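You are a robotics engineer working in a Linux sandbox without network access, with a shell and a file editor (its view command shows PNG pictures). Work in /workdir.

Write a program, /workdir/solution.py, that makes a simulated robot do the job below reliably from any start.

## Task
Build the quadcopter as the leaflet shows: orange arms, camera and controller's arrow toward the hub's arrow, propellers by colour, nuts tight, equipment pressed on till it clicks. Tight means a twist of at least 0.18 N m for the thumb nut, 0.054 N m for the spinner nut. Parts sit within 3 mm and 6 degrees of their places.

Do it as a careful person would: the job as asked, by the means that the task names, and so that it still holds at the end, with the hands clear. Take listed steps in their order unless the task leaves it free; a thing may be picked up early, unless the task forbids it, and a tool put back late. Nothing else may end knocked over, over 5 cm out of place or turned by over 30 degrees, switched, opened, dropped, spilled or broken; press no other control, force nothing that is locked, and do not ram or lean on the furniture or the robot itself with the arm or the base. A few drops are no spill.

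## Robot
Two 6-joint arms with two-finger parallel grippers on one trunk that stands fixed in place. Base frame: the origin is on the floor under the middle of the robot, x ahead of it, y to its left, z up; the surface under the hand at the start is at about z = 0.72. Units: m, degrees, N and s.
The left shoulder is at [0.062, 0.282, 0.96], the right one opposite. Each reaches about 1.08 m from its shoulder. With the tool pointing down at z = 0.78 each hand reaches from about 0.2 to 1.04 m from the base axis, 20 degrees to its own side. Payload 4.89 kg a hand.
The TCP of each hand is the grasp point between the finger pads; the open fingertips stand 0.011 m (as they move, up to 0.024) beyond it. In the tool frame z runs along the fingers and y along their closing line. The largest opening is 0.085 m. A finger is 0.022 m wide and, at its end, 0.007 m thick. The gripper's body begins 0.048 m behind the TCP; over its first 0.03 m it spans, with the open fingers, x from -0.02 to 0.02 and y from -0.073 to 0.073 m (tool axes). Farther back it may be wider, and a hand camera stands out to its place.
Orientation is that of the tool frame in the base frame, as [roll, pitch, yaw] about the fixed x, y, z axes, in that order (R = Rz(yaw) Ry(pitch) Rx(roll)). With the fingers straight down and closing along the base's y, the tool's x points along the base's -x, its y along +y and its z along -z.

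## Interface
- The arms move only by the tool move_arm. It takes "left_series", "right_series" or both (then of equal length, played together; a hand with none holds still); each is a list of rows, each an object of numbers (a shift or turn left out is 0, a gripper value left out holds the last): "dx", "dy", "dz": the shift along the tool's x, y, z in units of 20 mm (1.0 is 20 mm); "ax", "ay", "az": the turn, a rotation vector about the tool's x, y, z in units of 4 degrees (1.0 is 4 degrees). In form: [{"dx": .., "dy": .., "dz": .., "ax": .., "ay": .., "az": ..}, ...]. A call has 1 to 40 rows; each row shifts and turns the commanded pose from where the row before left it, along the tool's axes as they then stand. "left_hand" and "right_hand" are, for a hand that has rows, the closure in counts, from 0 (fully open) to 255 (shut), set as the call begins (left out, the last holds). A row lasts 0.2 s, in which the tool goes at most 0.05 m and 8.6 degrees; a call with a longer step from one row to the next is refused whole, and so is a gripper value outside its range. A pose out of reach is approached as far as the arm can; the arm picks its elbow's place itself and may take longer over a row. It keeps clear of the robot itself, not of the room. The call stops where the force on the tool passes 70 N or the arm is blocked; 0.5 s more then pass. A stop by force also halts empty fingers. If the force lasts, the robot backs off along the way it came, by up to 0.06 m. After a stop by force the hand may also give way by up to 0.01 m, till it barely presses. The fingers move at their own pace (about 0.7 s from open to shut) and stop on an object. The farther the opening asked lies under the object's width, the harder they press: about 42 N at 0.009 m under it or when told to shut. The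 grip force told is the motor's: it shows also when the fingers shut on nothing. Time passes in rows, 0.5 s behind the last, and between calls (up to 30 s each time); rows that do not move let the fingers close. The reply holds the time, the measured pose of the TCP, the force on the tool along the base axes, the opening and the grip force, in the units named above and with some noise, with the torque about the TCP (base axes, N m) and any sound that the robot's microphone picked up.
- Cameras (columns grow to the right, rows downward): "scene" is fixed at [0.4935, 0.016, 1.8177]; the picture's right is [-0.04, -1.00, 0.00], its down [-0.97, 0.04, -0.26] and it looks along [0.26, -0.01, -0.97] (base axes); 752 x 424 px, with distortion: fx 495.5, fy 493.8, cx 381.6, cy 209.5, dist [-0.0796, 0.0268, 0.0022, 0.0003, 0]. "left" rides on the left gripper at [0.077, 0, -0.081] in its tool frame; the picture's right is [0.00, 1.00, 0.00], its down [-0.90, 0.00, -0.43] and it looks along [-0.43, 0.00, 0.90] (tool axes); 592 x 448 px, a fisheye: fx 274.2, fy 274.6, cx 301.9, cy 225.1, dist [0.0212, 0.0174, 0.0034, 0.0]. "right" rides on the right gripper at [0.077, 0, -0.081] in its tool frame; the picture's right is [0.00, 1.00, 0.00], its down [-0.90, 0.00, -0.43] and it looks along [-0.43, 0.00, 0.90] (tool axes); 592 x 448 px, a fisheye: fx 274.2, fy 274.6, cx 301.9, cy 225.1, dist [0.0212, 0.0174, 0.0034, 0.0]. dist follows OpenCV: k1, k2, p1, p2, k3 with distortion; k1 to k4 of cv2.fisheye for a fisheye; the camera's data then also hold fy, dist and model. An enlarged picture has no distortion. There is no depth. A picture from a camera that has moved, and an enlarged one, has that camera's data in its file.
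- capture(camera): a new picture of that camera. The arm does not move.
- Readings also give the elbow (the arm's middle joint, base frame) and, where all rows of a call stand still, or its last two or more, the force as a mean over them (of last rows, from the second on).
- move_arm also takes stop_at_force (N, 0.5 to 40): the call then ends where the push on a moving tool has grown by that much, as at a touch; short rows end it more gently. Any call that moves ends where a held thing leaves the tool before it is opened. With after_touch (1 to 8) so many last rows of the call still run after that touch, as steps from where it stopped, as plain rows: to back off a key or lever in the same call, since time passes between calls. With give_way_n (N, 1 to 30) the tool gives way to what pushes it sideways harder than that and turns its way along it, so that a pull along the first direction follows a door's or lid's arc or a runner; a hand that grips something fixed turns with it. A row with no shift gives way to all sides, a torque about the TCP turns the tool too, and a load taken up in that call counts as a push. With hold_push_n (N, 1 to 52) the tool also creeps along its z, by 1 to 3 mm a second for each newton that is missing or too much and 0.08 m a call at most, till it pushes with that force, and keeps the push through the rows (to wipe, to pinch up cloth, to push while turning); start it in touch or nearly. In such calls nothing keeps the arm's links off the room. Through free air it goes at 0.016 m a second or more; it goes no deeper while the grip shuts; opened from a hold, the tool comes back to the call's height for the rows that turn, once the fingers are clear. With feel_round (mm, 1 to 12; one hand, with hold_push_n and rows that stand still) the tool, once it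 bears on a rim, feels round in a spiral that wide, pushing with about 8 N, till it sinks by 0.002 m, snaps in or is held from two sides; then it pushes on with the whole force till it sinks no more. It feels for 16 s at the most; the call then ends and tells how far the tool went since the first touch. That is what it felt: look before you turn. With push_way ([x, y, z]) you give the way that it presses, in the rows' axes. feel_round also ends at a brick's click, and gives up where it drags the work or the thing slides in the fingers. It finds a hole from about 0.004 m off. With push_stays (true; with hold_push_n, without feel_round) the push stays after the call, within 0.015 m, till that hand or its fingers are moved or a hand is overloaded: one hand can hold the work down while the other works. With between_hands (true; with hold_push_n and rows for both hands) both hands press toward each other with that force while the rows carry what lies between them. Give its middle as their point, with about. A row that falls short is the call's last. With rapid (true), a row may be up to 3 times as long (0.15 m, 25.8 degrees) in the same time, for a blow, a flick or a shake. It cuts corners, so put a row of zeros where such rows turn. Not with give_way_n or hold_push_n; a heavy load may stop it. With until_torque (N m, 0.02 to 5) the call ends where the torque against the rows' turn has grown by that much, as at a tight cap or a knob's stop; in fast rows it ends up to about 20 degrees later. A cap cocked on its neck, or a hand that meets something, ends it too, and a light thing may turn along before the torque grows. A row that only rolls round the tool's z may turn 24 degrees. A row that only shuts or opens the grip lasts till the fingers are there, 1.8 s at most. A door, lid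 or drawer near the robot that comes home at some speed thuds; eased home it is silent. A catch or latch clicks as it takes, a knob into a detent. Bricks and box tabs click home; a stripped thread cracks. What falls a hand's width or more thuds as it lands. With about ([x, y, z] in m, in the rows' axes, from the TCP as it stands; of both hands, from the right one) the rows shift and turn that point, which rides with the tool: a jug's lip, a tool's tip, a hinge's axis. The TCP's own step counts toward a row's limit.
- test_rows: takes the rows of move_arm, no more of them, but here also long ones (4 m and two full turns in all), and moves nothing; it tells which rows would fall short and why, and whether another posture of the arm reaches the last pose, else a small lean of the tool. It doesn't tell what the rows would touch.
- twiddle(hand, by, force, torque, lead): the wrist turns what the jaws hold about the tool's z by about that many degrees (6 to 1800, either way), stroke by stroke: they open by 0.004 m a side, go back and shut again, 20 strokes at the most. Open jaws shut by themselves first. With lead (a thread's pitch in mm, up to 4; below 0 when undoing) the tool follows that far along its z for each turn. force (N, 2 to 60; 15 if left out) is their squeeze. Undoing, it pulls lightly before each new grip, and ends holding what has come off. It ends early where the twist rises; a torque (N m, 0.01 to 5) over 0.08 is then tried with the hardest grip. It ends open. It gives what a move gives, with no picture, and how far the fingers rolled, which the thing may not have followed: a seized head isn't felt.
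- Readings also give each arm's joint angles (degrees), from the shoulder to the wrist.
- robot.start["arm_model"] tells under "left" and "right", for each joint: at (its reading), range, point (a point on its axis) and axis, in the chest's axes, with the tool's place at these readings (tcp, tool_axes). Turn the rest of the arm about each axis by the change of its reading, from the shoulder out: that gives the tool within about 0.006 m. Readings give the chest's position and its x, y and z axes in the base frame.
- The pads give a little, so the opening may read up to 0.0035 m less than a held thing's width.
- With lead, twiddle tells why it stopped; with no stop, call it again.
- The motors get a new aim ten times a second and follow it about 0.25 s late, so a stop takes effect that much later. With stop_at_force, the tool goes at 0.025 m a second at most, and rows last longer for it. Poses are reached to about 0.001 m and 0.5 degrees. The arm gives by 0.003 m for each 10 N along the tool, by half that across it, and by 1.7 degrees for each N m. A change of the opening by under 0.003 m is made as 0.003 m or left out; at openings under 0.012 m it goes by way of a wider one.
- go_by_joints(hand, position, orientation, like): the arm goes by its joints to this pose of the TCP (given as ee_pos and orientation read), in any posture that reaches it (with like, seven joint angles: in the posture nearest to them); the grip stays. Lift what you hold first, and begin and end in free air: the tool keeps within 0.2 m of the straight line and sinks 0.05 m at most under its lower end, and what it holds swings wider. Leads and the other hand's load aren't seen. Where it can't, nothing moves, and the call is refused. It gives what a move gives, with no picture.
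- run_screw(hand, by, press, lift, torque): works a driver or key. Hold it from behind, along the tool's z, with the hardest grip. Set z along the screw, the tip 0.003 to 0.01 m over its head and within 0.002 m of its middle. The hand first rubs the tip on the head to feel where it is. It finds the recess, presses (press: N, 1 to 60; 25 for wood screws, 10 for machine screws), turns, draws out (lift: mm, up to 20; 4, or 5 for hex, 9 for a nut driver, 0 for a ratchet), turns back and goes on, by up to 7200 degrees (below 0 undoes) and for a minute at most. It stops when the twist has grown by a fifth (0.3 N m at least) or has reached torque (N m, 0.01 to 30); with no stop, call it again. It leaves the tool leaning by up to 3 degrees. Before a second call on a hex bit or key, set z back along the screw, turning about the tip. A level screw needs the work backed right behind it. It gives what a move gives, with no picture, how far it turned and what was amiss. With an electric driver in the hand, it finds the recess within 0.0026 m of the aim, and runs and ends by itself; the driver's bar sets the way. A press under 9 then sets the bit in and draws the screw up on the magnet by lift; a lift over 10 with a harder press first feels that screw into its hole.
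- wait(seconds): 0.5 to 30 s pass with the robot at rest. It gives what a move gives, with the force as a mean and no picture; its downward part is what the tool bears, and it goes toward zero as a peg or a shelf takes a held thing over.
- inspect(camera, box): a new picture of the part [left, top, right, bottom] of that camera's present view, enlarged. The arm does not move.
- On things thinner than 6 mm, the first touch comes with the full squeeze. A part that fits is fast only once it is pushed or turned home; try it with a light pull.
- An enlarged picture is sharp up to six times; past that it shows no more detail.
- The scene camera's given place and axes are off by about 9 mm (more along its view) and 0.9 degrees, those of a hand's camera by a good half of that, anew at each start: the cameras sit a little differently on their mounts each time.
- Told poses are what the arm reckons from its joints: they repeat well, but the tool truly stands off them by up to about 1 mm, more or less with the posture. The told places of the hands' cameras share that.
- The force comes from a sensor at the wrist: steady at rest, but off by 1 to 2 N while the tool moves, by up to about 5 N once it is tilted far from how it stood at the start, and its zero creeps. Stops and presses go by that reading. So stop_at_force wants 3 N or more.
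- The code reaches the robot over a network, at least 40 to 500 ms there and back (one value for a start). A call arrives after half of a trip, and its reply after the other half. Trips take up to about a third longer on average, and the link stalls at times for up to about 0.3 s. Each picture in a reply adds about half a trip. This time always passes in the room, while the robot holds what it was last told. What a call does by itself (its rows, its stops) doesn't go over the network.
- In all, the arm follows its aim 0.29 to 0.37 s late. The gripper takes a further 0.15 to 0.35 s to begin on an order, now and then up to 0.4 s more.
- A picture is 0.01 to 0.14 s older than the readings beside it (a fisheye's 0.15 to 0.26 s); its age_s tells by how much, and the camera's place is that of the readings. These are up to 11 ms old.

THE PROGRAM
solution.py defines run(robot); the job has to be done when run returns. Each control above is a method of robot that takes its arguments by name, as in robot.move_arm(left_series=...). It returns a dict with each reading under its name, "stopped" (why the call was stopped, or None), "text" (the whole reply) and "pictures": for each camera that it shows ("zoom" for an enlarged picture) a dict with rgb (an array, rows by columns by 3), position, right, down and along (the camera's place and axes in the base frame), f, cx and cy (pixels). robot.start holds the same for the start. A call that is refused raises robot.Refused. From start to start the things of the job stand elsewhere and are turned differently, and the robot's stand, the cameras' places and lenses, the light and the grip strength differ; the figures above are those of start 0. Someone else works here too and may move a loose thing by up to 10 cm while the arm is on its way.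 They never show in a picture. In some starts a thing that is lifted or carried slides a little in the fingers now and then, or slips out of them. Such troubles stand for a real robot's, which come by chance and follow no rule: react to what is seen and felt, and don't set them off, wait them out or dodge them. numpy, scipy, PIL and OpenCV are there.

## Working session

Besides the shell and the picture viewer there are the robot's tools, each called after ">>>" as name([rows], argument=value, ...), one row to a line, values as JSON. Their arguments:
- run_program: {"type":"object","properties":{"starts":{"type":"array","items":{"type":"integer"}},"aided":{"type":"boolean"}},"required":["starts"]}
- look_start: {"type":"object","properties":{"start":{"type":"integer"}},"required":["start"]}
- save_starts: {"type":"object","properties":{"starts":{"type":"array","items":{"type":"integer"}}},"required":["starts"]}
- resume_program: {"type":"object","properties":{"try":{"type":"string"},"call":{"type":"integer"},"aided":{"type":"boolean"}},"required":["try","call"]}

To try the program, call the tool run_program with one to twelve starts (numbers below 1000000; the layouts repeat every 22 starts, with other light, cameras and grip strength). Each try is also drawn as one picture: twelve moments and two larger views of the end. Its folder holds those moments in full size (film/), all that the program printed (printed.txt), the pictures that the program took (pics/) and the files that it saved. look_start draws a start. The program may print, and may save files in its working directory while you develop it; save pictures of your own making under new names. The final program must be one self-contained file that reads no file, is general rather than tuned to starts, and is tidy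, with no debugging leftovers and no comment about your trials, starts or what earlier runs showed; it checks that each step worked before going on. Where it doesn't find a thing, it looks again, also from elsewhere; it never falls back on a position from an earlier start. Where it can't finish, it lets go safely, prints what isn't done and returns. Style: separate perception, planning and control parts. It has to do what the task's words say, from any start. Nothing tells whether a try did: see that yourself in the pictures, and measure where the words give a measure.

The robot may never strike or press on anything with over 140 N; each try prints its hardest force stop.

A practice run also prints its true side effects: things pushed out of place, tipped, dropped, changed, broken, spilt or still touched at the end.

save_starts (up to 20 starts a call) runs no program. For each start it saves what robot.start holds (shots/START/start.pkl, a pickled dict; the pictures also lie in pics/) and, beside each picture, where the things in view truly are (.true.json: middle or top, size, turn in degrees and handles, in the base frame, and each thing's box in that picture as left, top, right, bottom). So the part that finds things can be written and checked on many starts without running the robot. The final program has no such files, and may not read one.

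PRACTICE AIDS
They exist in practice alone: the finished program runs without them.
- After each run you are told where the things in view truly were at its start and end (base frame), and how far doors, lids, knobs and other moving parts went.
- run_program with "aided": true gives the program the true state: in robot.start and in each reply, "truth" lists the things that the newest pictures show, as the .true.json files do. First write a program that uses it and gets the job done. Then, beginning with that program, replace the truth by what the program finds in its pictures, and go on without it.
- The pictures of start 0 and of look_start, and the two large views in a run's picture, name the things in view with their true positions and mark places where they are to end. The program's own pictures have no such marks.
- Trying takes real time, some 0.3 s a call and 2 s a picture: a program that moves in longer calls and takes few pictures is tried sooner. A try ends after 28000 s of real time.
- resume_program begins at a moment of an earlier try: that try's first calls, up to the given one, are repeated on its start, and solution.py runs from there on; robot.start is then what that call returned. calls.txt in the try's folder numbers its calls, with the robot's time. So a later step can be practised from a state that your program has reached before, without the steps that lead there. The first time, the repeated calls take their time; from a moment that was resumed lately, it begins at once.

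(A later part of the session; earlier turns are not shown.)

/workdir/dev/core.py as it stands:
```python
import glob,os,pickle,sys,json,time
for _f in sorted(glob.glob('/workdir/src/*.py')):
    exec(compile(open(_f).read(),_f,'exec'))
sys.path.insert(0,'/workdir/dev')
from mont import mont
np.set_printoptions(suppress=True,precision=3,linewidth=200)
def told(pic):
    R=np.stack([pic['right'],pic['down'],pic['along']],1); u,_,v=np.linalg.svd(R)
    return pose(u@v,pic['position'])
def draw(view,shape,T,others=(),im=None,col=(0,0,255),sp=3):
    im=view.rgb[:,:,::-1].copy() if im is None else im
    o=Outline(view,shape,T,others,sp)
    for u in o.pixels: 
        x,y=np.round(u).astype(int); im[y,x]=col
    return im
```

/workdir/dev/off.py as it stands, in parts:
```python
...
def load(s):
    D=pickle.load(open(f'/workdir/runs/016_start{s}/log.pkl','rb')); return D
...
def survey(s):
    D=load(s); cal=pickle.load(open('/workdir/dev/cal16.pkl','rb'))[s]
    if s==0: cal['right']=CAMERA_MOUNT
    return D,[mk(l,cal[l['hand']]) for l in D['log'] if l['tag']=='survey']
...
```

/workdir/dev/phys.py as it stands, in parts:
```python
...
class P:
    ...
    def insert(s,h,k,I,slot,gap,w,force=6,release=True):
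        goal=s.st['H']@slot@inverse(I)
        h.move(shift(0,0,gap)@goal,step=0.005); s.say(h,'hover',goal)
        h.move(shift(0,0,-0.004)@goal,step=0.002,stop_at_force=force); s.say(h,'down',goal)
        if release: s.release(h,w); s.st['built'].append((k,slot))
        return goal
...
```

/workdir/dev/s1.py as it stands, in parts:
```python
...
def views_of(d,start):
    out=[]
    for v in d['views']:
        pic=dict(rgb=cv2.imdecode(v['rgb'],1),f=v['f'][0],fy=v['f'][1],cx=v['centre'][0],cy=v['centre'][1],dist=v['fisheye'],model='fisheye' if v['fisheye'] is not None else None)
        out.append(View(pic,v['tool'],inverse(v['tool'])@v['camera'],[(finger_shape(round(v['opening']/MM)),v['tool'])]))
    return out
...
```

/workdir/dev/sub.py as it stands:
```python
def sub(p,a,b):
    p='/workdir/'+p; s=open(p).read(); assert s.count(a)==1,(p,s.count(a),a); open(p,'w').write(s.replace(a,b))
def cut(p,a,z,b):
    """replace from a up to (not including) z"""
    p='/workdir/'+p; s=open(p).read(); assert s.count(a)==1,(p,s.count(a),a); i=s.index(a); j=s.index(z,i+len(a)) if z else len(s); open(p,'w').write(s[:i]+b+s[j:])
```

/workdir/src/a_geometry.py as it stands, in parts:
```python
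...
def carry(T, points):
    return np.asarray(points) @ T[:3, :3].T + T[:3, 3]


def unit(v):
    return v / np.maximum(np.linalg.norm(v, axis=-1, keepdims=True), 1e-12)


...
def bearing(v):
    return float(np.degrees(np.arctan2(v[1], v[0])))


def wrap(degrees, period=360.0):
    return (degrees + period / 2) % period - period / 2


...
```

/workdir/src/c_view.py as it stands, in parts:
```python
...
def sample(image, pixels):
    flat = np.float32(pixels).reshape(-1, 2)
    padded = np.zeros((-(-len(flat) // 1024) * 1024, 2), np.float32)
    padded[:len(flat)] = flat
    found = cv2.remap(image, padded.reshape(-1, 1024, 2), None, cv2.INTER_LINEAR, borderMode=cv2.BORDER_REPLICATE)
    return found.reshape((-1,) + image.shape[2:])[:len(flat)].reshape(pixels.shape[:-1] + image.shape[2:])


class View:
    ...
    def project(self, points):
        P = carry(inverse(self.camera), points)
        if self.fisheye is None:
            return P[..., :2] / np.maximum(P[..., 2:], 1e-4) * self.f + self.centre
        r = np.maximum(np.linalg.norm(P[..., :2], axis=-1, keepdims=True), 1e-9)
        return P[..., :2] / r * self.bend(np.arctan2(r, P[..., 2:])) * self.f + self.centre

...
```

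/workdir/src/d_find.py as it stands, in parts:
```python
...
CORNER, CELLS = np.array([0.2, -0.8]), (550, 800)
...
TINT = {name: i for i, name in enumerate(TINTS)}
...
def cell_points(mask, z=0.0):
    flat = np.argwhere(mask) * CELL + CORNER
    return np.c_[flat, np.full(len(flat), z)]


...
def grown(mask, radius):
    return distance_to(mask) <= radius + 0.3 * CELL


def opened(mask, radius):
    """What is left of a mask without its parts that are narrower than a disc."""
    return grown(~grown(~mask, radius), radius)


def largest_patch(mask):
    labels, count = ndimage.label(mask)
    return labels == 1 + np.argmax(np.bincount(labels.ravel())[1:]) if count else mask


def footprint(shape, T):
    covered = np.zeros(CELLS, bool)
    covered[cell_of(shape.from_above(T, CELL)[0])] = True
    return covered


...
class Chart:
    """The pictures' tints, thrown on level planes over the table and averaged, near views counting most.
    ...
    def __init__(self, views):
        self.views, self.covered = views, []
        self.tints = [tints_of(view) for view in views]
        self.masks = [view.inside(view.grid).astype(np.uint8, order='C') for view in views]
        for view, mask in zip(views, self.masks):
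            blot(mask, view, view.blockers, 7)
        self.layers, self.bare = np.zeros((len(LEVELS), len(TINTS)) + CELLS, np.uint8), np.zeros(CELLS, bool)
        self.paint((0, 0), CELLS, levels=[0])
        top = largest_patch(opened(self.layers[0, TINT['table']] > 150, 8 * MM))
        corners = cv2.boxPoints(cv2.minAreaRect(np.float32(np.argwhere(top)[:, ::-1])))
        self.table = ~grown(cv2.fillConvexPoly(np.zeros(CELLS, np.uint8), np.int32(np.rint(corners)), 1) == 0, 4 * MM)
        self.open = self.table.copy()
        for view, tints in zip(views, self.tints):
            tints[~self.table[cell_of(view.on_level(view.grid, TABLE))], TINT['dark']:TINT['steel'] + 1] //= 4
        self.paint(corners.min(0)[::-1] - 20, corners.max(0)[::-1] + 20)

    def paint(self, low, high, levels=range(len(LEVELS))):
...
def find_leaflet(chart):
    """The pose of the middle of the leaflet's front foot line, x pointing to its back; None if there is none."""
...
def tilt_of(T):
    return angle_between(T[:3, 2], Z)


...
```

```bash
cd /workdir && f(){ awk -v a=$2 -v b=$3 '$1>=a && $1<=b' runs/020_start$1/log.txt | cut -c1-175; echo; }; f 12 176 200; f 5 50 100 | head -24; f 18 50 160 | head -40; f 15 420 440; f 15 548 570
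```

```text
 179  451    identify top deck #48 q0.76 at [1065.7 211.8 723.9] moved [-2.4 0.5 2.5] tr [0.9 -0.7 0.8] y0 t2/2 cpu3
 179  451   TAKE top deck left [71.9 0.0 2.6] lean 13/15 skew -28 open 76 to [590.0 -353.0 721.5] t0
 181  461    take topdeck #49 q0.63 [-0.4 0.4 -0.0] [0.0 0.0 0.0] tr [0.5 -0.3 0.8] y0 t2/2
 184  469    shut 30.8 F [-1.7 -1.0 10.3]
 187  476 SETBACK the fingers did not close on the top deck as they should False
 187  476 STEP 5 top deck cpu 67
 191  485    identify top deck #50 q0.71 at [1073.0 200.3 723.8] moved [6.9 -14.7 -0.1] tr [0.4 -0.0 0.6] y0 t1/2 cpu3
 191  485   TAKE top deck left [63.8 0.0 1.4] lean 19/20 skew 0 open 64 to [590.3 0.3 749.1] t0
 194  500    take topdeck #51 q0.74 [-0.1 0.0 -0.0] [-0.0 0.0 0.0] tr [0.3 0.0 0.6] y0 t1/2
 197  506    shut 48.1 F [-1.6 -1.8 4.7]
 198  506    sight_grip topdeck #52 q0.65 [-0.1 -0.4 -1.3] [-0.1 0.5 -0.3] tr [0.3 -0.2 0.7] y0 t2/2

  52  138    take hub #4 q0.68 [0.1 0.4 -0.0] [-0.0 0.0 0.1] tr [-0.3 0.8 0.5] y1 t0/0
  55  145    shut 5.6 F [0.1 0.2 0.1]
  56  145    sight_grip hub #5 q0.65 [0.0 0.2 -0.0] [0.2 -0.1 0.1] tr [-0.3 0.9 -0.5] y0 t0/0
  59  153    held #6 q0.68 [-0.0 -0.0 0.0] [0.1 0.0 -0.0] tr [-0.3 0.0 0.1] y0 t0/0 
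  62  158    lower from [-0.2 -0.0 11.4] to [-0.2 -0.0 11.4] touch F [-0.2 -0.1 1.2]
  62  158 SETBACK something lies where the hub was to be put True
  62  158 STEP 0 hub cpu 33
  66  166    held #7 q0.73 [-0.1 0.0 11.5] [-0.0 -0.4 -0.0] tr [-0.5 0.7 -0.5] y-0 t1/1 SLID
  69  175    lower from [-0.6 0.9 11.2] to [-0.5 0.0 -0.1] touch F [0.0 -0.4 0.8]
  94  212    stock True missing [] cpu8
  98  227    identify hub #9 q0.75 at [479.7 180.2 720.0] moved [0.6 0.8 0.1] tr [-0.3 0.2 0.5] y0 t0/0 cpu1
  98  227   TAKE hub right [0.0 0.0 30.0] lean 0/0 skew 0 open 22 to [610.0 -40.0 720.0] t0

  51  139    take hub #4 q0.66 [0.1 0.4 -0.0] [0.0 -0.0 0.0] tr [-0.1 -0.0 0.5] y-1 t0/0
  54  146    shut 5.6 F [-0.8 1.5 1.2]
  55  146    sight_grip hub #5 q0.66 [0.0 0.0 0.1] [0.0 0.0 -0.1] tr [-0.2 -0.2 0.6] y-1 t0/0
  57  150    STOPPED move_arm stopped in row 7 (right hand): the held thing left the tool; the commanded pose is now the measured one
  57  150 SETBACK the hub slipped out of the fingers True
  57  150 STEP 0 hub cpu 37
  82  185    stock True missing [] cpu11
  86  205    identify hub #7 q0.63 at [813.4 -126.9 720.0] moved [1.0 0.2 0.1] tr [0.4 0.1 0.5] y-1 t0/0 cpu1
  86  205   TAKE hub right [0.0 0.0 30.0] lean 0/0 skew 0 open 22 to [570.0 -140.0 720.0] t0
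  88  211    take hub #8 q0.67 [0.0 0.1 0.0] [-0.0 -0.0 0.0] tr [0.4 0.2 0.5] y-1 t0/0
  91  218    shut 5.6 F [-0.3 0.1 0.4]
  92  218    sight_grip hub #9 q0.66 [0.1 -0.1 0.2] [-0.2 -0.2 0.4] tr [-0.5 0.4 0.6] y-1 t0/0
  94  226    STOPPED move_arm stopped in row 27 (right hand): the held thing left the tool; the commanded pose is now the measured one
  94  226 SETBACK the hub slipped out of the fingers True
  94  226 STEP 0 hub cpu 51
 119  263    stock True missing [] cpu21
 123  295    identify black arm #11 q0.07 at [1010.9 -667.4 721.6] moved [8.2 -13.6 10.1] tr [272.0 -722.2 8.4] y114 t3/11 cpu3
 123  295    locate black arm #12 q0.14 at [1043.3 -645.8 742.5] tr [310.6 -744.4 -14.8] y123 t105/11 cpu2
 127  307    identify hub #13 q0.10 at [880.6 -702.8 720.0] moved [2.4 -14.2 -0.0] tr [305.6 -561.8 0.5] y142 t0/0 cpu1
 127  307    locate hub #14 q0.15 at [914.9 -720.7 730.3] tr [336.7 -571.9 9.2] y38 t21/0 cpu2
 127  307 SETBACK the hub is not where it was seen True
 127  307 STEP 0 hub cpu 81
 153  351    stock True missing [] cpu10
 157  368    identify hub #16 q0.68 at [575.0 -141.2 720.0] moved [1.0 0.2 0.1] tr [0.0 -0.2 0.5] y-0 t0/0 cpu1
 157  368   TAKE hub right [0.0 0.0 30.0] lean 0/0 skew 0 open 22 to [570.0 -140.0 720.0] t0
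 159  375    take hub #17 q0.67 [-0.3 0.2 0.0] [0.0 -0.0 0.1] tr [-0.3 -0.1 0.5] y-0 t0/0

 423 1122    identify canopy #106 q0.79 at [1070.8 -532.1 720.0] moved [1.1 1.7 0.0] tr [-0.2 -0.1 0.1] y-0 t0/0 cpu1
 423 1122   TAKE canopy right [-0.7 0.0 9.3] lean 45/45 skew -28 open 71 to [560.0 250.0 720.0] t0
 425 1132    take canopy #107 q0.56 [1.4 0.8 0.0] [0.0 0.0 0.1] tr [1.2 0.7 0.1] y0 t0/0
 428 1138 SETBACK the fingers met something on their way to the canopy False
 428 1138 STEP 10 canopy cpu 138
 432 1149    identify canopy #108 q0.69 at [1072.7 -530.7 720.0] moved [0.5 0.7 -0.0] tr [-0.3 -0.7 0.1] y-0 t0/0 cpu1
 432 1149   TAKE canopy right [8.5 -0.0 10.0] lean 45/45 skew -28 open 71 to [560.0 250.0 720.0] t0
 434 1156    take canopy #109 q0.56 [1.3 0.8 0.0] [0.0 0.0 0.1] tr [1.0 0.1 0.1] y-0 t0/0
 437 1163    shut 44.3 F [0.5 3.0 1.9]
 438 1163    sight_grip canopy #110 q0.53 [1.5 1.2 -0.2] [0.5 -0.5 1.5] tr [0.5 -0.3 1.7] y-0 t1/0

 552 1407    identify green propeller #139 q0.67 at [642.1 -498.9 720.0] moved [1.1 0.3 -0.0] tr [0.1 0.1 0.5] y-1 t0/0 cpu1
 552 1407   TAKE green propeller right [0.0 0.0 1.5] lean 0/0 skew 0 open 31 to [431.6 22.7 771.8] t0
 554 1414    take greenpropeller #140 q0.74 [-0.1 0.1 -0.0] [-0.0 0.0 0.1] tr [0.0 0.2 0.5] y-1 t0/0
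 557 1421    shut 0.0 F [-0.9 0.6 -0.5]
 559 1426 SETBACK the fingers did not close on the green propeller as they should False
 559 1426 STEP 12 green propeller cpu 154
 563 1434    identify green propeller #141 q0.62 at [761.4 -481.5 720.0] moved [1.3 0.4 -0.0] tr [0.4 -0.5 0.5] y0 t0/0 cpu1
 567 1444    identify green propeller #142 q0.00 at [629.3 -509.2 720.0] moved [-12.7 -10.4 0.0] tr [40.3 -27.2 0.5] y-9 t0/0 cpu1
 567 1444    locate green propeller #143 q0.73 at [589.3 -482.1 720.4] tr [0.3 -0.1 0.9] y-0 t0/0 cpu1
 567 1444   TAKE green propeller right [0.0 0.0 1.4] lean 0/0 skew 0 open 31 to [560.0 260.0 720.0] t0
 569 1453    take greenpropeller #144 q0.74 [-0.4 -0.3 -0.0] [-0.0 0.0 -0.1] tr [-0.2 -0.4 0.9] y-1 t0/0
```

```bash
cd /workdir && cat dev/s1.py dev/m3.py dev/d.py | head -70; ls runs/020_start18/keep | head -60 | tr '\n' ' '
```

```text
import sys; sys.path.insert(0,'/workdir/dev')
from core import *
def views_of(d,start):
    out=[]
    for v in d['views']:
        pic=dict(rgb=cv2.imdecode(v['rgb'],1),f=v['f'][0],fy=v['f'][1],cx=v['centre'][0],cy=v['centre'][1],dist=v['fisheye'],model='fisheye' if v['fisheye'] is not None else None)
        out.append(View(pic,v['tool'],inverse(v['tool'])@v['camera'],[(finger_shape(round(v['opening']/MM)),v['tool'])]))
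    return out
if __name__=='__main__':
    d=pickle.load(open('/workdir/runs/018_start2/keep/stock001.pkl','rb')); V=views_of(d,None); c=Chart(V)
    im=np.dstack([c.layers[0,0],c.bare*255,c.table*255]).astype(np.uint8); cv2.imwrite('/workdir/v/m2.png',im[::-1,::-1])
from s1 import *
import collections
KN={s.kind.name:s.kind for s in STEPS}; R=collections.defaultdict(list)
for f in sorted(glob.glob('/workdir/runs/%s*/keep/id*.pkl'%sys.argv[1])):
    d=pickle.load(open(f,'rb'))
    V=views_of(d,None); O=[(KN[n].shape,Q) for n,Q in d.get('others',[])]; k=KN[d['kind']]; P0=d['P']
    P,q=identify(V,k,d['T'],O); ch=not any(is_near(P@t@shift(k.shape.middle),P0@shift(k.shape.middle),2*MM,10) for t in k.twins())
    R[k.name].append((q,f.split('/')[3].replace('start','')[4:]+':'+f[-7:-4]+('*t%.0f/%.0f'%(tilt_of(P),tilt_of(P0)) if ch else '')))
for n,L in R.items():
    print(n,len(L),'med %.2f'%np.median([l[0] for l in L]),' '.join('%.2f(%s)'%l for l in sorted(L) if l[0]<0.28 or '*' in l[1]))
"""python dev/d.py RUN_start n n n... -> v/m.png of dump overlays"""
import sys,glob,cv2,numpy as np
run=sys.argv[1]; S=500; ims=[]
for n in sys.argv[2:]:
    if n.startswith('s='): S=int(n[2:]); continue
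    for f in sorted(glob.glob(f'/workdir/runs/{run}/dump/{int(n):03d}*')):
        im=cv2.imread(f); k=S/max(im.shape[:2]); im=cv2.resize(im,None,fx=k,fy=k,interpolation=cv2.INTER_AREA); c=np.zeros((S,S,3),np.uint8); c[:im.shape[0],:im.shape[1]]=im
        cv2.putText(c,f.split('/')[-1][:-4],(4,14),0,.45,(0,255,0),1); ims.append(c)
cols=min(len(ims),max(1,1600//S))
while len(ims)%cols: ims.append(np.zeros_like(ims[0]))
cv2.imwrite('/workdir/v/m.png',np.vstack([np.hstack(ims[i:i+cols]) for i in range(0,len(ims),cols)]))
id003.pkl id007.pkl id011.pkl id013.pkl id016.pkl id020.pkl id021.pkl id030.pkl id039.pkl id048.pkl id057.pkl id066.pkl id071.pkl id080.pkl id085.pkl id093.pkl id097.pkl id101.pkl id105.pkl id109.pkl id115.pkl id123.pkl id127.pkl loc012.pkl loc014.pkl loc081.pkl loc124.pkl loc128.pkl start.pkl state00.pkl state01.pkl state02.pkl state03.pkl state04.pkl state05.pkl stock001.pkl stock002.pkl stock006.pkl stock010.pkl stock015.pkl stock070.pkl stock092.pkl stock114.pkl 
```

```bash
cd /workdir/dev && cat > s2.py <<'E'
"""python s2.py RUN_start NNN: chart + finds + views of a stock"""
from s1 import *
KN={s.kind.name:s.kind for s in STEPS}
d=pickle.load(open(f'/workdir/runs/{sys.argv[1]}/keep/stock{sys.argv[2]}.pkl','rb')); V=views_of(d,None); c=Chart(V)
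cols=np.array([COLOURS[n[0]] for n in TINTS.values()],float); L=np.float32(c.layers[2]); im=np.einsum('kij,kc->ijc',L,cols)/L.sum(0)[...,None].clip(1); im=np.uint8(im[...,::-1]*np.where(c.table,1,.5)[...,None]).copy()
for n,T in d['loose']+d['built']:
    cs=cv2.findContours(np.uint8(footprint(KN[n].shape,T)),cv2.RETR_EXTERNAL,cv2.CHAIN_APPROX_NONE)[0]; cv2.drawContours(im,cs,-1,(255,0,255),1)
im=cv2.resize(im[::-1,::-1],None,fx=1.2,fy=1.2)
vs=[cv2.resize(v.rgb[:,:,::-1],(320,242)) for v in V]
sel=[int(a) for a in sys.argv[3:]] or [0,3,4,5,8,9]
cv2.imwrite('/workdir/v/m.png',np.vstack([im,np.vstack([np.hstack([vs[k] for k in sel[i:i+3]]) for i in range(0,len(sel),3)])]))
print([(n,np.round(T[:2,3],2).tolist()) for n,T in d['loose']])
E
python3 s2.py 020_start18 010
```

```text
[('top deck', [1.06, 0.26]), ('hub', [0.88, -0.69]), ('canopy', [1.08, -0.57]), ('orange arm', [0.67, 0.02]), ('black arm', [0.58, 0.18]), ('orange arm', [0.87, 0.2]), ('black arm', [1.0, -0.65]), ('green propeller', [0.73, -0.6]), ('green propeller', [0.74, -0.48]), ('white propeller', [0.76, -0.32]), ('white propeller', [1.04, -0.32]), ('battery', [0.88, -0.24]), ('controller', [0.96, -0.23]), ('mast', [1.04, -0.43]), ('thumb nut', [0.82, 0.01]), ('camera', [0.97, -0.34]), ('spinner nut', [0.93, -0.58]), ('spinner nut', [0.89, -0.44]), ('spinner nut', [0.92, -0.39]), ('spinner nut', [0.93, -0.29])]
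```

View /workdir/v/m.png

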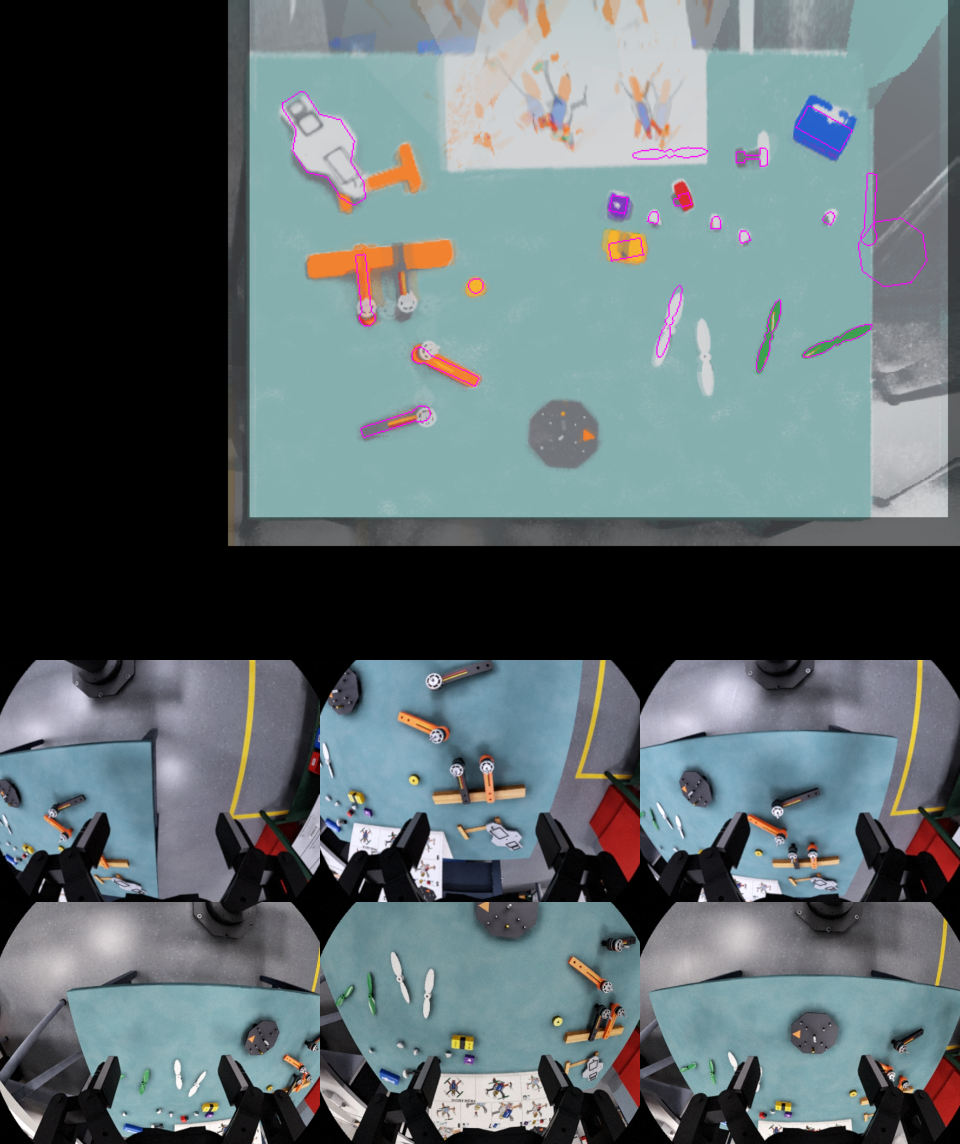

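```bash
cd /workdir && python3 - <<'E'
import sys; sys.path.insert(0,'dev')
from sub import *
sub('src/d_find.py','''        top = largest_patch(opened(self.layers[0, TINT['table']] > 150, 8 * MM))
        corners = cv2.boxPoints(cv2.minAreaRect(np.float32(np.argwhere(top)[:, ::-1])))
        self.table = ~grown(cv2.fillConvexPoly(np.zeros(CELLS, np.uint8), np.int32(np.rint(corners)), 1) == 0, 4 * MM)
        self.open = self.table.copy()
''','''        top = self.layers[0, TINT['table']] > 150
        self.table = ~grown(~best_rectangle(1.0 * (top & self.bare) - 0.6 * ~top), 4 * MM)
        self.open, cells = self.table.copy(), np.argwhere(self.table)
''')
sub('src/d_find.py',"self.paint(corners.min(0)[::-1] - 20, corners.max(0)[::-1] + 20)","self.paint(cells.min(0) - 20, cells.max(0) + 20)")
sub('src/d_find.py',"def footprint(shape, T):",'''def best_run(values):
    """The slice of a row of numbers that has the greatest sum."""
    totals = np.r_[0, np.cumsum(values)]
    end = (totals - np.minimum.accumulate(totals)).argmax()
    return slice(totals[:end + 1].argmin(), end)


def best_rectangle(votes):
    """The mask of the rectangle, about square to the map, that holds the greatest sum of votes."""
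    size, found = CELLS[::-1], []
    for yaw in np.arange(-12, 12.1, 0.5):
        turning = cv2.getRotationMatrix2D((size[0] / 2, size[1] / 2), yaw, 1)
        turned, columns = cv2.warpAffine(np.float32(votes), turning, size), slice(None)
        for _ in range(3):
            rows = best_run(turned[:, columns].sum(1))
            columns = best_run(turned[rows].sum(0))
        found.append((turned[rows, columns].sum(), turning, (rows, columns)))
    _, turning, window = max(found, key=lambda rectangle: rectangle[0])
    mask = np.zeros(CELLS, np.uint8)
    mask[window] = 1
    return cv2.warpAffine(mask, turning, size, flags=cv2.WARP_INVERSE_MAP) > 0


def footprint(shape, T):''')
E
cd dev && cat > s3.py <<'E'
from s1 import *
import off
fs=sorted(glob.glob('/workdir/runs/0[12]*/keep/stock*.pkl')); fs=[f for f in fs if f.split('/')[3]>='018']+list(off.STARTS)
last=None
for f in fs[int(sys.argv[1])::2]:
    V=off.survey(f)[1] if isinstance(f,int) else views_of(pickle.load(open(f,'rb')),None)
    c=Chart(V); (cy,cx),(a,b),ang=cv2.minAreaRect(np.float32(np.argwhere(c.table)[:,::-1])); P=cell_points(c.table); L=find_leaflet(c)
    print(str(f).replace('/workdir/runs/','').replace('start','').replace('/keep/stock',':')[:12],'x %.3f %.3f y %.3f %.3f'%(P[:,0].min(),P[:,0].max(),P[:,1].min(),P[:,1].max()),'size %d %d ang %.1f'%(2*min(a,b),2*max(a,b),wrap(ang,90)),'leaf',None if L is None else '%.3f %.3f %.0f'%(L[0,3],L[1,3],bearing(L[:3,0])),flush=True)
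E
(python3 s3.py 0 > /tmp/a.txt & python3 s3.py 1 > /tmp/b.txt; wait); sort /tmp/a.txt /tmp/b.txt > /tmp/c.txt; wc -l /tmp/c.txt; python3 - <<'E'
import collections,numpy as np,re
G=collections.defaultdict(list)
for l in open('/tmp/c.txt'):
    k=l.split()[0].split(':')[0].split('_')[-1]; G[int(k)].append((l.split()[0],[float(x) for x in re.findall(r' (-?[\d.]+)',l)]))
np.set_printoptions(suppress=True,precision=3,linewidth=200)
for k in sorted(G):
    A=np.array([v for _,v in G[k]]); m=np.median(A,0); dev=abs(A-m)/[.01,.01,.01,.01,12,12,1,.008,.008,2]
    print(k,len(A),m,[(n,v) for (n,v),d in zip(G[k],dev) if d.max()>1.5])
E
```

```text
153 /tmp/c.txt
0 23 [   0.442    1.228   -0.56     0.478  786.    1038.       0.       1.038   -0.032   -2.   ] []
1 11 [   0.442    1.228   -0.608    0.426  786.    1035.       0.       1.026   -0.03    -5.   ] []
2 11 [   0.346    1.132   -0.56     0.478  786.    1038.       0.       0.932   -0.048    1.   ] []
3 10 [   0.346    1.13    -0.658    0.38   784.    1038.       0.       0.944   -0.154    0.   ] []
4 19 [   0.346    1.13    -0.56     0.478  784.    1038.       0.       0.934   -0.1      1.   ] []
5 18 [   0.396    1.178   -0.51     0.526  782.    1036.       0.       0.964    0.004    0.   ] [('018_5:001.pk', [0.388, 1.19, -0.512, 0.538, 795.0, 1043.0, 0.5, 0.976, 0.0, -1.0]), ('020_5:001.pk', [0.388, 1.19, -0.512, 0.538, 795.0, 1043.0, 0.5, 0.976, 0.0, -1.0])]
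7 8 [   0.296    1.08    -0.561    0.478  784.    1039.       0.       0.892   -0.07    -1.   ] []
8 13 [   0.394    1.178   -0.46     0.576  784.    1036.       0.       0.988    0.058    0.   ] []
9 12 [   0.346    1.13    -0.608    0.428  784.    1036.       0.       0.932   -0.085   -1.   ] []
10 3 [   0.346    1.13    -0.51     0.526  784.    1036.       0.       0.936   -0.037    0.   ] []
11 1 [   0.394    1.176   -0.51     0.526  782.    1036.       0.       0.996   -0.008    0.   ] []
12 3 [   0.444    1.23    -0.61     0.428  786.    1038.       0.       1.04    -0.091    0.   ] []
13 6 [   0.394    1.18    -0.608    0.428  784.5   1036.       0.       0.98     0.005    3.   ] []
15 6 [   0.444    1.224   -0.657    0.378  781.    1034.       0.       1.04    -0.161   -1.   ] []
18 9 [   0.444    1.226   -0.658    0.378  784.    1036.       0.       1.036   -0.164    1.   ] []
```

```bash
cd /workdir && f(){ awk -v a=$2 -v b=$3 '$1>=a && $1<=b' runs/020_start$1/log.txt | grep -v -e sight_grip -e STEP -e 'held #.*[^D]$' | cut -c1-150; echo; }; f 5 790 830 ; f 5 846 905 | grep -v twiddle;  f 13 752 772;  f 13 850 862; f 12 580 600; f 15 768 780
```

```text
 792 2029    lower from [0.4 -0.0 10.5] to [0.6 0.1 0.2] touch F [0.5 0.1 1.6]
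 799 2046    identify spinner nut #204 q0.34 at [607.6 159.0 729.0] moved [2.8 -1.8 0.0] tr - cpu1
 799 2046   TAKE spinner nut left [2.1 0.0 11.2] lean 30/60 skew 0 open 34 to [610.0 170.0 720.0] t0
 801 2055    take spinnernut #205 q0.17 [0.0 -0.0 0.0] [0.0 -0.0 -0.6] tr -
 801 2055 SETBACK the spinner nut is not where it was seen False
 805 2064    identify spinner nut #206 q0.47 at [607.7 158.7 729.0] moved [0.1 -0.3 -0.0] tr - cpu1
 805 2064   TAKE spinner nut left [2.1 0.0 11.2] lean 30/60 skew 0 open 34 to [610.0 170.0 720.0] t0
 807 2070    take spinnernut #207 q0.27 [0.9 1.3 -0.0] [0.0 -0.0 0.1] tr -
 810 2077    shut 17.6 F [-0.6 -0.7 0.0]
 817 2091    lower from [0.1 -0.1 9.6] to [-0.0 0.3 -1.5] touch F [-0.6 -1.4 1.3]
 823 2104    identify spinner nut #210 q0.22 at [610.2 170.3 720.0] moved [0.2 0.3 0.0] tr - cpu1
 823 2104    locate spinner nut #211 q0.00 at [611.7 171.1 725.0] tr - cpu2
 823 2104   TAKE spinner nut right [0.0 0.0 2.0] lean 0/0 skew 0 open 34 to [523.1 50.3 782.0] t0
 826 2116    take spinnernut #212 q0.41 [0.7 -0.4 -0.0] [0.0 -0.0 3.0] tr -
 829 2122    shut 18.0 F [-0.2 -0.6 -0.6]

 846 2306    sight_anchors blackarm #218 q0.65 [0.5 0.3 -0.0] [0.0 -0.0 -0.5] tr [0.2 -0.1 0.4] y0 t0/0
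 846 2306    sits spinnernut #219 q0.54 [0.2 0.1 0.0] [-0.0 -0.0 -5.9] tr -
 846 2306 DONE 17 h-2 a-1 a-1 a-1 a-1 d-1
 850 2316    identify spinner nut #220 q0.30 at [885.8 -346.8 729.0] moved [1.7 1.6 0.0] tr - cpu1
 850 2316    locate spinner nut #221 q0.41 at [886.3 -347.3 730.7] tr - cpu2
 850 2316   TAKE spinner nut right [3.0 -0.0 5.5] lean 0/0 skew 0 open 34 to [604.7 160.8 729.0] t90
 852 2328    take spinnernut #222 q0.27 [-0.2 -0.3 -0.0] [0.0 -0.0 3.4] tr -
 855 2335    shut 18.0 F [0.3 -0.7 0.1]
 862 2348    lower from [0.1 -0.1 11.0] to [-0.1 0.2 0.0] touch F [-0.6 -0.1 1.4]
 869 2366    identify spinner nut #225 q0.32 at [601.2 162.1 729.0] moved [-3.6 1.4 0.0] tr - cpu1
 869 2366   TAKE spinner nut left [2.1 0.0 11.2] lean 30/60 skew 0 open 34 to [610.0 170.0 720.0] t0
 871 2375    take spinnernut #226 q0.27 [1.0 1.3 -0.0] [0.0 -0.0 -0.2] tr -
 874 2382    shut 17.6 F [-0.6 -0.6 0.1]
 881 2396    lower from [-0.2 0.2 10.1] to [0.3 -0.2 -0.2] touch F [-0.6 -1.4 1.7]
 887 2409    identify spinner nut #229 q0.44 at [610.2 169.9 720.0] moved [0.2 -0.1 0.0] tr - cpu1
 887 2409   TAKE spinner nut right [0.0 0.0 2.0] lean 0/0 skew 0 open 34 to [520.4 -125.4 782.2] t0
 890 2419    take spinnernut #230 q0.40 [0.5 -0.1 -0.0] [0.0 -0.0 3.0] tr -
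 893 2426    shut 0.0 F [0.6 -0.5 0.4]
 895 2430 SETBACK the fingers did not close on the spinner nut as they should False
 900 2443    identify spinner nut #231 q0.06 at [611.9 174.3 720.0] moved [1.2 4.5 0.0] tr - cpu1
 900 2443    locate spinner nut #232 q0.00 at [638.5 144.1 771.1] tr - cpu1
 900 2443 SETBACK the spinner nut is not where it was seen True

 753 1808    lower from [-0.2 -0.3 10.0] to [0.5 -0.1 -0.1] touch F [0.7 -0.9 1.0]
 760 1825    identify spinner nut #204 q0.32 at [607.0 37.3 729.0] moved [2.3 -3.5 0.0] tr - cpu1
 760 1825   TAKE spinner nut left [2.1 0.0 11.2] lean 30/60 skew 0 open 34 to [480.0 50.0 720.0] t0
 762 1834    take spinnernut #205 q0.14 [0.1 0.1 -0.0] [0.0 -0.0 -0.0] tr -
 762 1834 SETBACK the spinner nut is not where it was seen False
 767 1852    identify spinner nut #206 q0.33 at [607.4 37.8 729.0] moved [0.3 0.5 0.0] tr - cpu1
 767 1852   TAKE spinner nut left [2.1 0.0 11.2] lean 30/60 skew 0 open 34 to [480.0 50.0 720.0] t0
 770 1866    take spinnernut #207 q0.23 [0.2 0.4 -0.0] [0.0 -0.0 0.2] tr -

 852 2344    lower from [0.0 0.2 10.2] to [0.6 0.3 -0.4] touch F [-1.1 -4.4 0.0]
 858 2358    identify spinner nut #232 q0.29 at [480.4 -369.9 720.0] moved [0.4 0.1 0.0] tr - cpu1
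 858 2358    locate spinner nut #233 q0.00 at [482.8 -372.6 723.7] tr - cpu2
 858 2358   TAKE spinner nut right [0.0 0.0 2.0] lean 0/0 skew 0 open 34 to [598.5 -46.5 782.7] t0
 860 2364    take spinnernut #234 q0.47 [0.2 0.0 0.0] [0.0 -0.0 -3.0] tr -

 586 1669    lower from [0.2 -0.2 10.5] to [0.3 -0.0 -0.2] touch F [-0.2 -0.4 0.9]
 593 1687    identify spinner nut #175 q0.27 at [589.5 208.6 720.0] moved [-0.5 -1.4 0.0] tr - cpu1
 593 1687    locate spinner nut #176 q0.00 at [586.6 208.7 718.8] tr - cpu2
 593 1687   TAKE spinner nut left [0.0 0.0 2.0] lean 0/0 skew 0 open 34 to [677.8 -87.7 782.7] t0
 595 1696    take spinnernut #177 q0.41 [0.1 -0.2 -0.0] [-0.0 -0.0 1.5] tr -
 598 1703    shut 17.5 F [-0.3 1.1 0.2]

 770 2209    lower from [-0.2 0.2 9.6] to [-0.2 -0.0 -0.2] touch F [2.0 0.2 -2.5]
 776 2222    identify spinner nut #212 q0.22 at [560.5 219.8 720.0] moved [0.5 -0.2 0.0] tr - cpu1
 776 2222    locate spinner nut #213 q0.15 at [564.2 221.5 723.6] tr - cpu2
 776 2222   TAKE spinner nut right [0.0 0.0 2.0] lean 0/0 skew 0 open 34 to [574.9 116.6 782.4] t0
 779 2235    take spinnernut #214 q0.42 [0.8 0.9 -0.0] [0.0 -0.0 1.5] tr -
```

```bash
cd /workdir && python3 dev/d.py 020_start5 s=390 204 205 207 210 222 226 && cp v/m.png v/m1.png && python3 dev/d.py 020_start13 s=390 204 205 207 && python3 - <<'E'
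import cv2,numpy as np
cv2.imwrite('/workdir/v/m.png',np.vstack([cv2.imread('/workdir/v/m1.png'),cv2.imread('/workdir/v/m.png')]))
E
```

```text
(no output)
```

View /workdir/v/m.png

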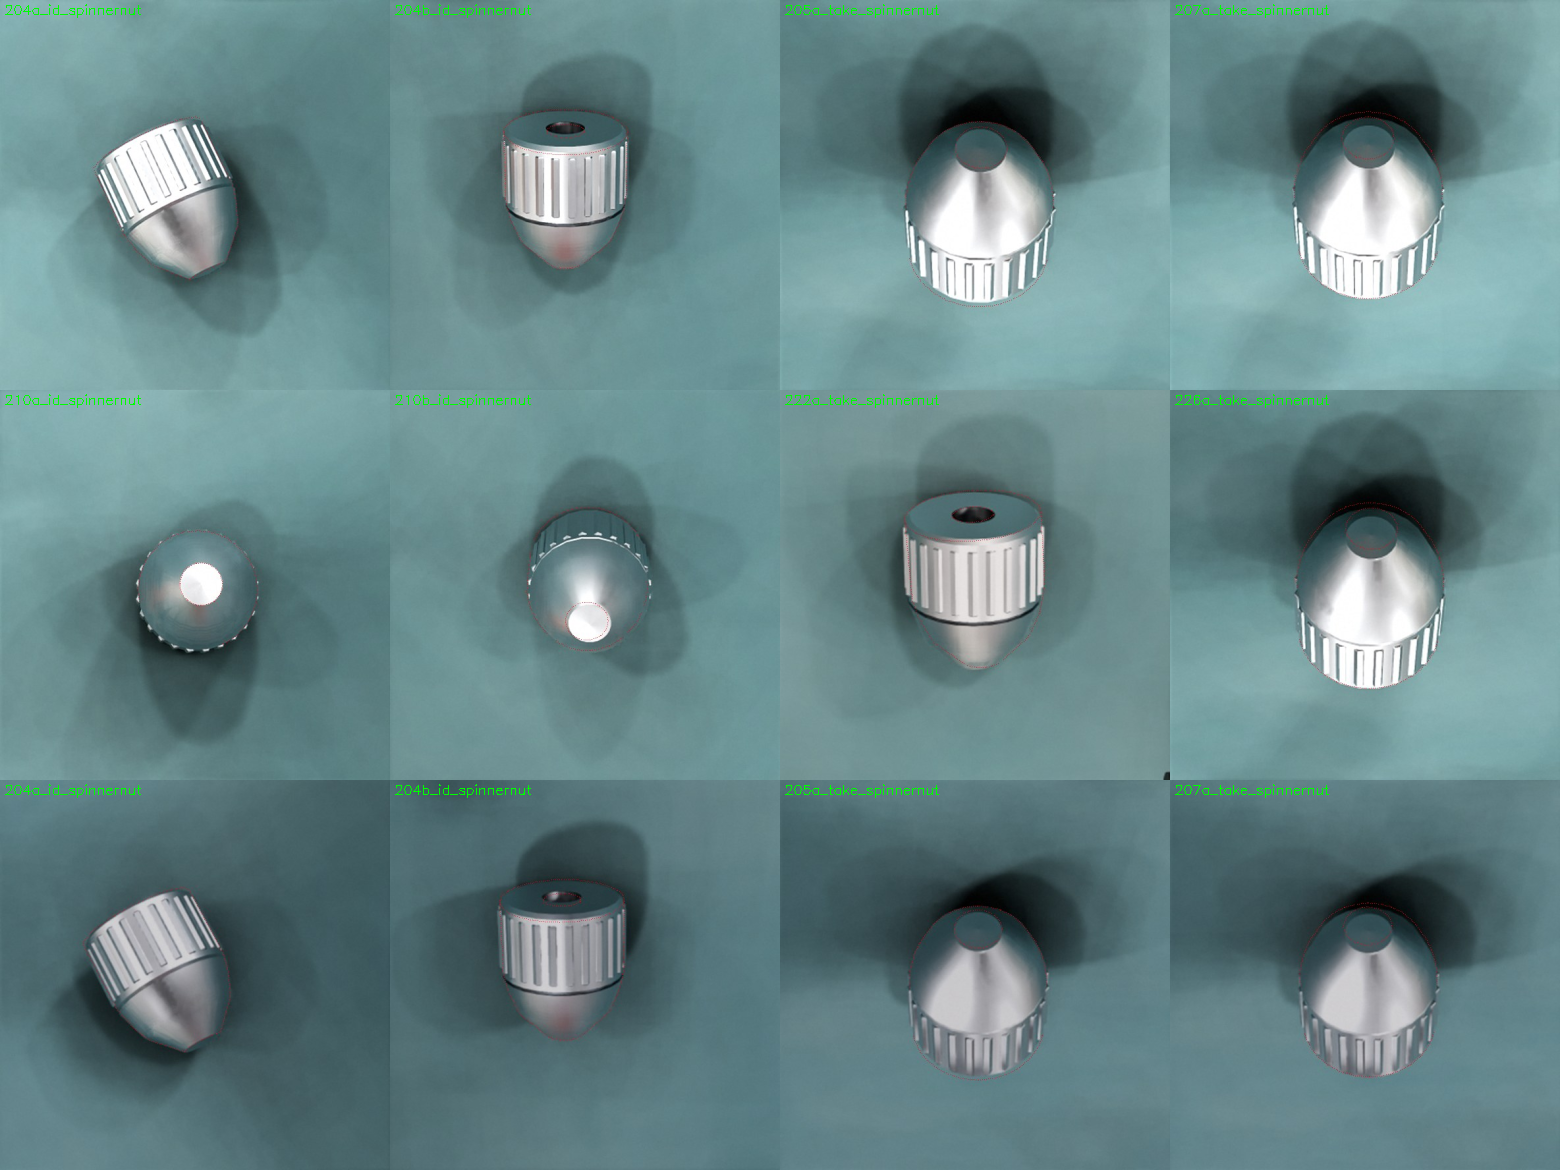

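```bash
cd /workdir && sed -n 20,235p src/a_geometry.py | grep -n "" | sed -n 60,215p | cut -d: -f2-
```

```text
def nudge(step):
    """A small motion from a shift and a rotation vector in radians."""
    return pose(cv2.Rodrigues(np.asarray(step[3:6], float))[0], step[:3])


def swing(a, b):
    """The least turn that takes direction a to direction b."""
    axis = np.cross(a, b)
    if length(axis) < 1e-9:
        axis = np.cross(a, X if abs(unit(a)[0]) < 0.9 else Y)
    return turn(unit(axis), angle_between(a, b))


def is_near(A, B, distance, degrees):
    return length(A[:3, 3] - B[:3, 3]) < distance and length(rotation_vector(inverse(A) @ B)) < degrees


def between(A, B, share):
    T = A @ turn(rotation_vector(inverse(A) @ B), share)
    T[:3, 3] = A[:3, 3] + share * (B[:3, 3] - A[:3, 3])
    return T


# ======================================================================================
# Shapes: every part is a union of convex, coloured solids
# ======================================================================================

COLOURS = dict(table=(133, 175, 175), dark=(70, 70, 76), black=(25, 25, 28), steel=(175, 178, 182),
               grey=(200, 200, 205), white=(245, 245, 245), orange=(250, 130, 50),
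               yellow=(240, 215, 45), brass=(190, 165, 40), red=(215, 45, 45),
               blue=(35, 95, 205), purple=(120, 60, 185), green=(60, 160, 80), wood=(230, 185, 115),
               chrome=(175, 178, 182))
COLOUR = {name: i for i, name in enumerate(COLOURS)}
MIRRORED = np.array([COLOUR['table'], COLOUR['steel'], COLOUR['white']])


class Solid:
    def __init__(self, points, colour):
        self.points, self.colour = np.asarray(points, float), colour
        hull = ConvexHull(self.points)
        corners = self.points[hull.simplices] - self.points[0]
        self.volume = hull.volume
        self.centroid = self.points[0] + np.average(corners.sum(1) / 4, 0, abs(np.linalg.det(corners)))
        self.planes = hull.equations[np.unique(hull.equations.round(6), axis=0, return_index=True)[1]]
        self.middle = (self.points.min(0) + self.points.max(0)) / 2
        self.radius = np.linalg.norm(self.points - self.middle, axis=1).max()
        facet, corner = np.nonzero(hull.neighbors > np.arange(len(hull.neighbors))[:, None])
        ends = np.stack([hull.simplices[facet, (corner + k) % 3] for k in (1, 2)], 1)
        sides = hull.equations[np.stack([facet, hull.neighbors[facet, corner]], 1), :3]
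        bent = (sides[:, 0] * sides[:, 1]).sum(1) < 0.99999
        self.ends, self.sides = ends[bent], sides[bent]

    def moved(self, T):
        return Solid(carry(T, self.points), self.colour)


def prism(outline, low, high, colour):
    return Solid([(x * MM, y * MM, z * MM) for z in (low, high) for x, y in outline], colour)


def mirrored(half):
    return list(half) + [(x, -y) for x, y in half if y]


def block(x0, x1, y0, y1, low, high, colour):
    return prism([(x0, y0), (x1, y0), (x1, y1), (x0, y1)], low, high, colour)


def stack(levels, colour, x=0.0):
    """A solid through rectangles (half length, half width, height)."""
    return Solid([((x + i * a) * MM, j * b * MM, z * MM) for a, b, z in levels
                  for i in (-1, 1) for j in (-1, 1)], colour)


def lathe(profile, colour, x=0.0, y=0.0, facets=None):
    """A solid of revolution through (radius, height) pairs."""
    facets = facets or (16 if profile[0][0] < 4.5 else 28)
    a = np.arange(facets) * 2 * np.pi / facets
    grow = 1 + 3.3 / facets ** 2
    return Solid(np.vstack([np.stack([x + grow * r * np.cos(a), y + grow * r * np.sin(a), z + 0 * a], 1)
                            for r, z in profile]) * MM, colour)


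def hole(radius, top, x=0.0, y=0.0):
    return lathe([(radius, top - 0.2), (radius, top + 0.03)], 'black', x, y)


class Shape:
    def __init__(self, solids):
        self.solids = solids
        self.points = np.vstack([s.points for s in solids])
        first = np.cumsum([0] + [len(s.points) for s in solids])
        self.ends = np.vstack([s.ends + k for s, k in zip(solids, first)])
        self.sides = np.vstack([s.sides for s in solids])
        self.sharp = (self.sides[:, 0] * self.sides[:, 1]).sum(1) < 0.8
        self.middles = np.array([s.middle for s in solids])
        self.radii = np.array([s.radius for s in solids])
        self.centroid = np.average([s.centroid for s in solids], 0, [s.volume for s in solids])
        self.middle = (self.points.min(0) + self.points.max(0)) / 2
        self.radius = np.linalg.norm(self.points - self.middle, axis=1).max()

    def wire(self):
        """Points along all edges, at most one in each 2 mm cube."""
        a, b = self.points[self.ends[:, 0]], self.points[self.ends[:, 1]]
        points = np.vstack([np.linspace(p, q, 2 + int(length(q - p) / (2 * MM))) for p, q in zip(a, b)])
        return points[np.unique(np.floor(points / (2 * MM)), axis=0, return_index=True)[1]]

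    def from_above(self, T, spacing):
        """The top surface of the placed shape on a grid: points and their colours."""
        placed = carry(T, self.points)
        low, high = np.floor(placed.min(0) / spacing), np.ceil(placed.max(0) / spacing)
        cells = np.mgrid[low[0]:high[0] + 1, low[1]:high[1] + 1, :1].reshape(3, -1).T * spacing
        cells[:, 2] = placed[:, 2].mean()
        eye = carry(T, self.middle) + 100 * Z
        rays = unit(cells - eye)
        far, colour, _, _ = cast([(self, T)], eye, rays)
        hit = np.isfinite(far)
        return eye + rays[hit] * far[hit, None], colour[hit]

    def cast(self, origin, rays):
        """Distance, colour and normal of the first surface that each unit ray meets."""
        far, colour, normal = np.full(len(rays), np.inf), np.zeros(len(rays), int), np.zeros((len(rays), 3))
        to = self.middles - origin
        near = (to * to).sum(1) - (rays @ to.T) ** 2 < self.radii ** 2
        for k in np.nonzero(near.any(0))[0]:
            solid, which = self.solids[k], np.nonzero(near[:, k])[0]
            slope = rays[which] @ solid.planes[:, :3].T
            t = -(solid.planes[:, :3] @ origin + solid.planes[:, 3]) / np.where(slope == 0, 1e-12, slope)
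            entry = np.where(slope < 0, t, -np.inf)
            face, t_in = entry.argmax(1), entry.max(1)
            hit = (t_in < np.where(slope >= 0, t, np.inf).min(1)) & (t_in > 0) & (t_in < far[which])
            which = which[hit]
            far[which], colour[which], normal[which] = t_in[hit], COLOUR[solid.colour], solid.planes[face[hit], :3]
        return far, colour, normal


def cast(bodies, origin, rays):
    """Casts rays at placed shapes; also tells which of them each ray meets (-1: none).

    Chrome takes the colour of what it mirrors: the table below, or the bright ceiling.
    """
    n = len(rays)
    far, colour, normal, owner = np.full(n, np.inf), np.zeros(n, int), np.zeros((n, 3)), np.full(n, -1)
    for k, (shape, T) in enumerate(bodies):
        local, ways = carry(inverse(T), origin), rays @ T[:3, :3]
        to = shape.middle - local
        which = np.nonzero(to @ to - (ways @ to) ** 2 < shape.radius ** 2)[0]
        if len(which):
            t, c, m = shape.cast(local, ways[which])
            hit = t < far[which]
            which = which[hit]
            far[which], colour[which], normal[which], owner[which] = t[hit], c[hit], m[hit] @ T[:3, :3].T, k
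    chrome = colour == COLOUR['chrome']
    rise = rays[chrome, 2] - 2 * (rays[chrome] * normal[chrome]).sum(1) * normal[chrome, 2]
    colour[chrome] = MIRRORED[np.digitize(rise, (-0.35, 0.3))]
```

```bash
cd /workdir/dev && cat > sp1.py <<'E'
"""side view of a lying spinner, rectified with a mm grid"""
from s1 import *
out=[]
for f in sorted(glob.glob('/workdir/runs/020*/keep/id*.pkl')):
    d=pickle.load(open(f,'rb'))
    if d['kind']!='spinner nut' or abs(tilt_of(d['P'])-90)>5: continue
    for v in views_of(d,None):
        P=d['P']; s=unit(v.origin-carry(P,10*MM*Z)); a=abs(s@P[:3,2])
        if a<0.12:
            u=unit(np.cross(s,P[:3,2])); g=np.mgrid[-12:12:.05,-2:24:.05].T; pts=P[:3,3]+g[...,:1]*MM*u+g[...,1:]*MM*P[:3,2]
            im=sample(v.rgb[:,:,::-1].copy(),v.project(pts))[::-1].copy()
            for r in (-9,-8,-7,-3,0,3,7,8,9): im[::6,int((r+12)*20)]=(0,0,255)
            for z in (0,1,10,11,14,17,20,21): im[int((24-z)*20),::6]=(0,255,255)
            out.append((a,im))
out.sort(key=lambda o:o[0]); print([round(o[0],2) for o in out]); cv2.imwrite('/workdir/v/m.png',np.hstack([o[1] for o in out[:3]]))
E
python3 sp1.py
```

```text
[np.float64(0.0), np.float64(0.01), np.float64(0.03), np.float64(0.04), np.float64(0.04), np.float64(0.04), np.float64(0.08), np.float64(0.09), np.float64(0.09), np.float64(0.09), np.float64(0.09), np.float64(0.1), np.float64(0.11)]
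```

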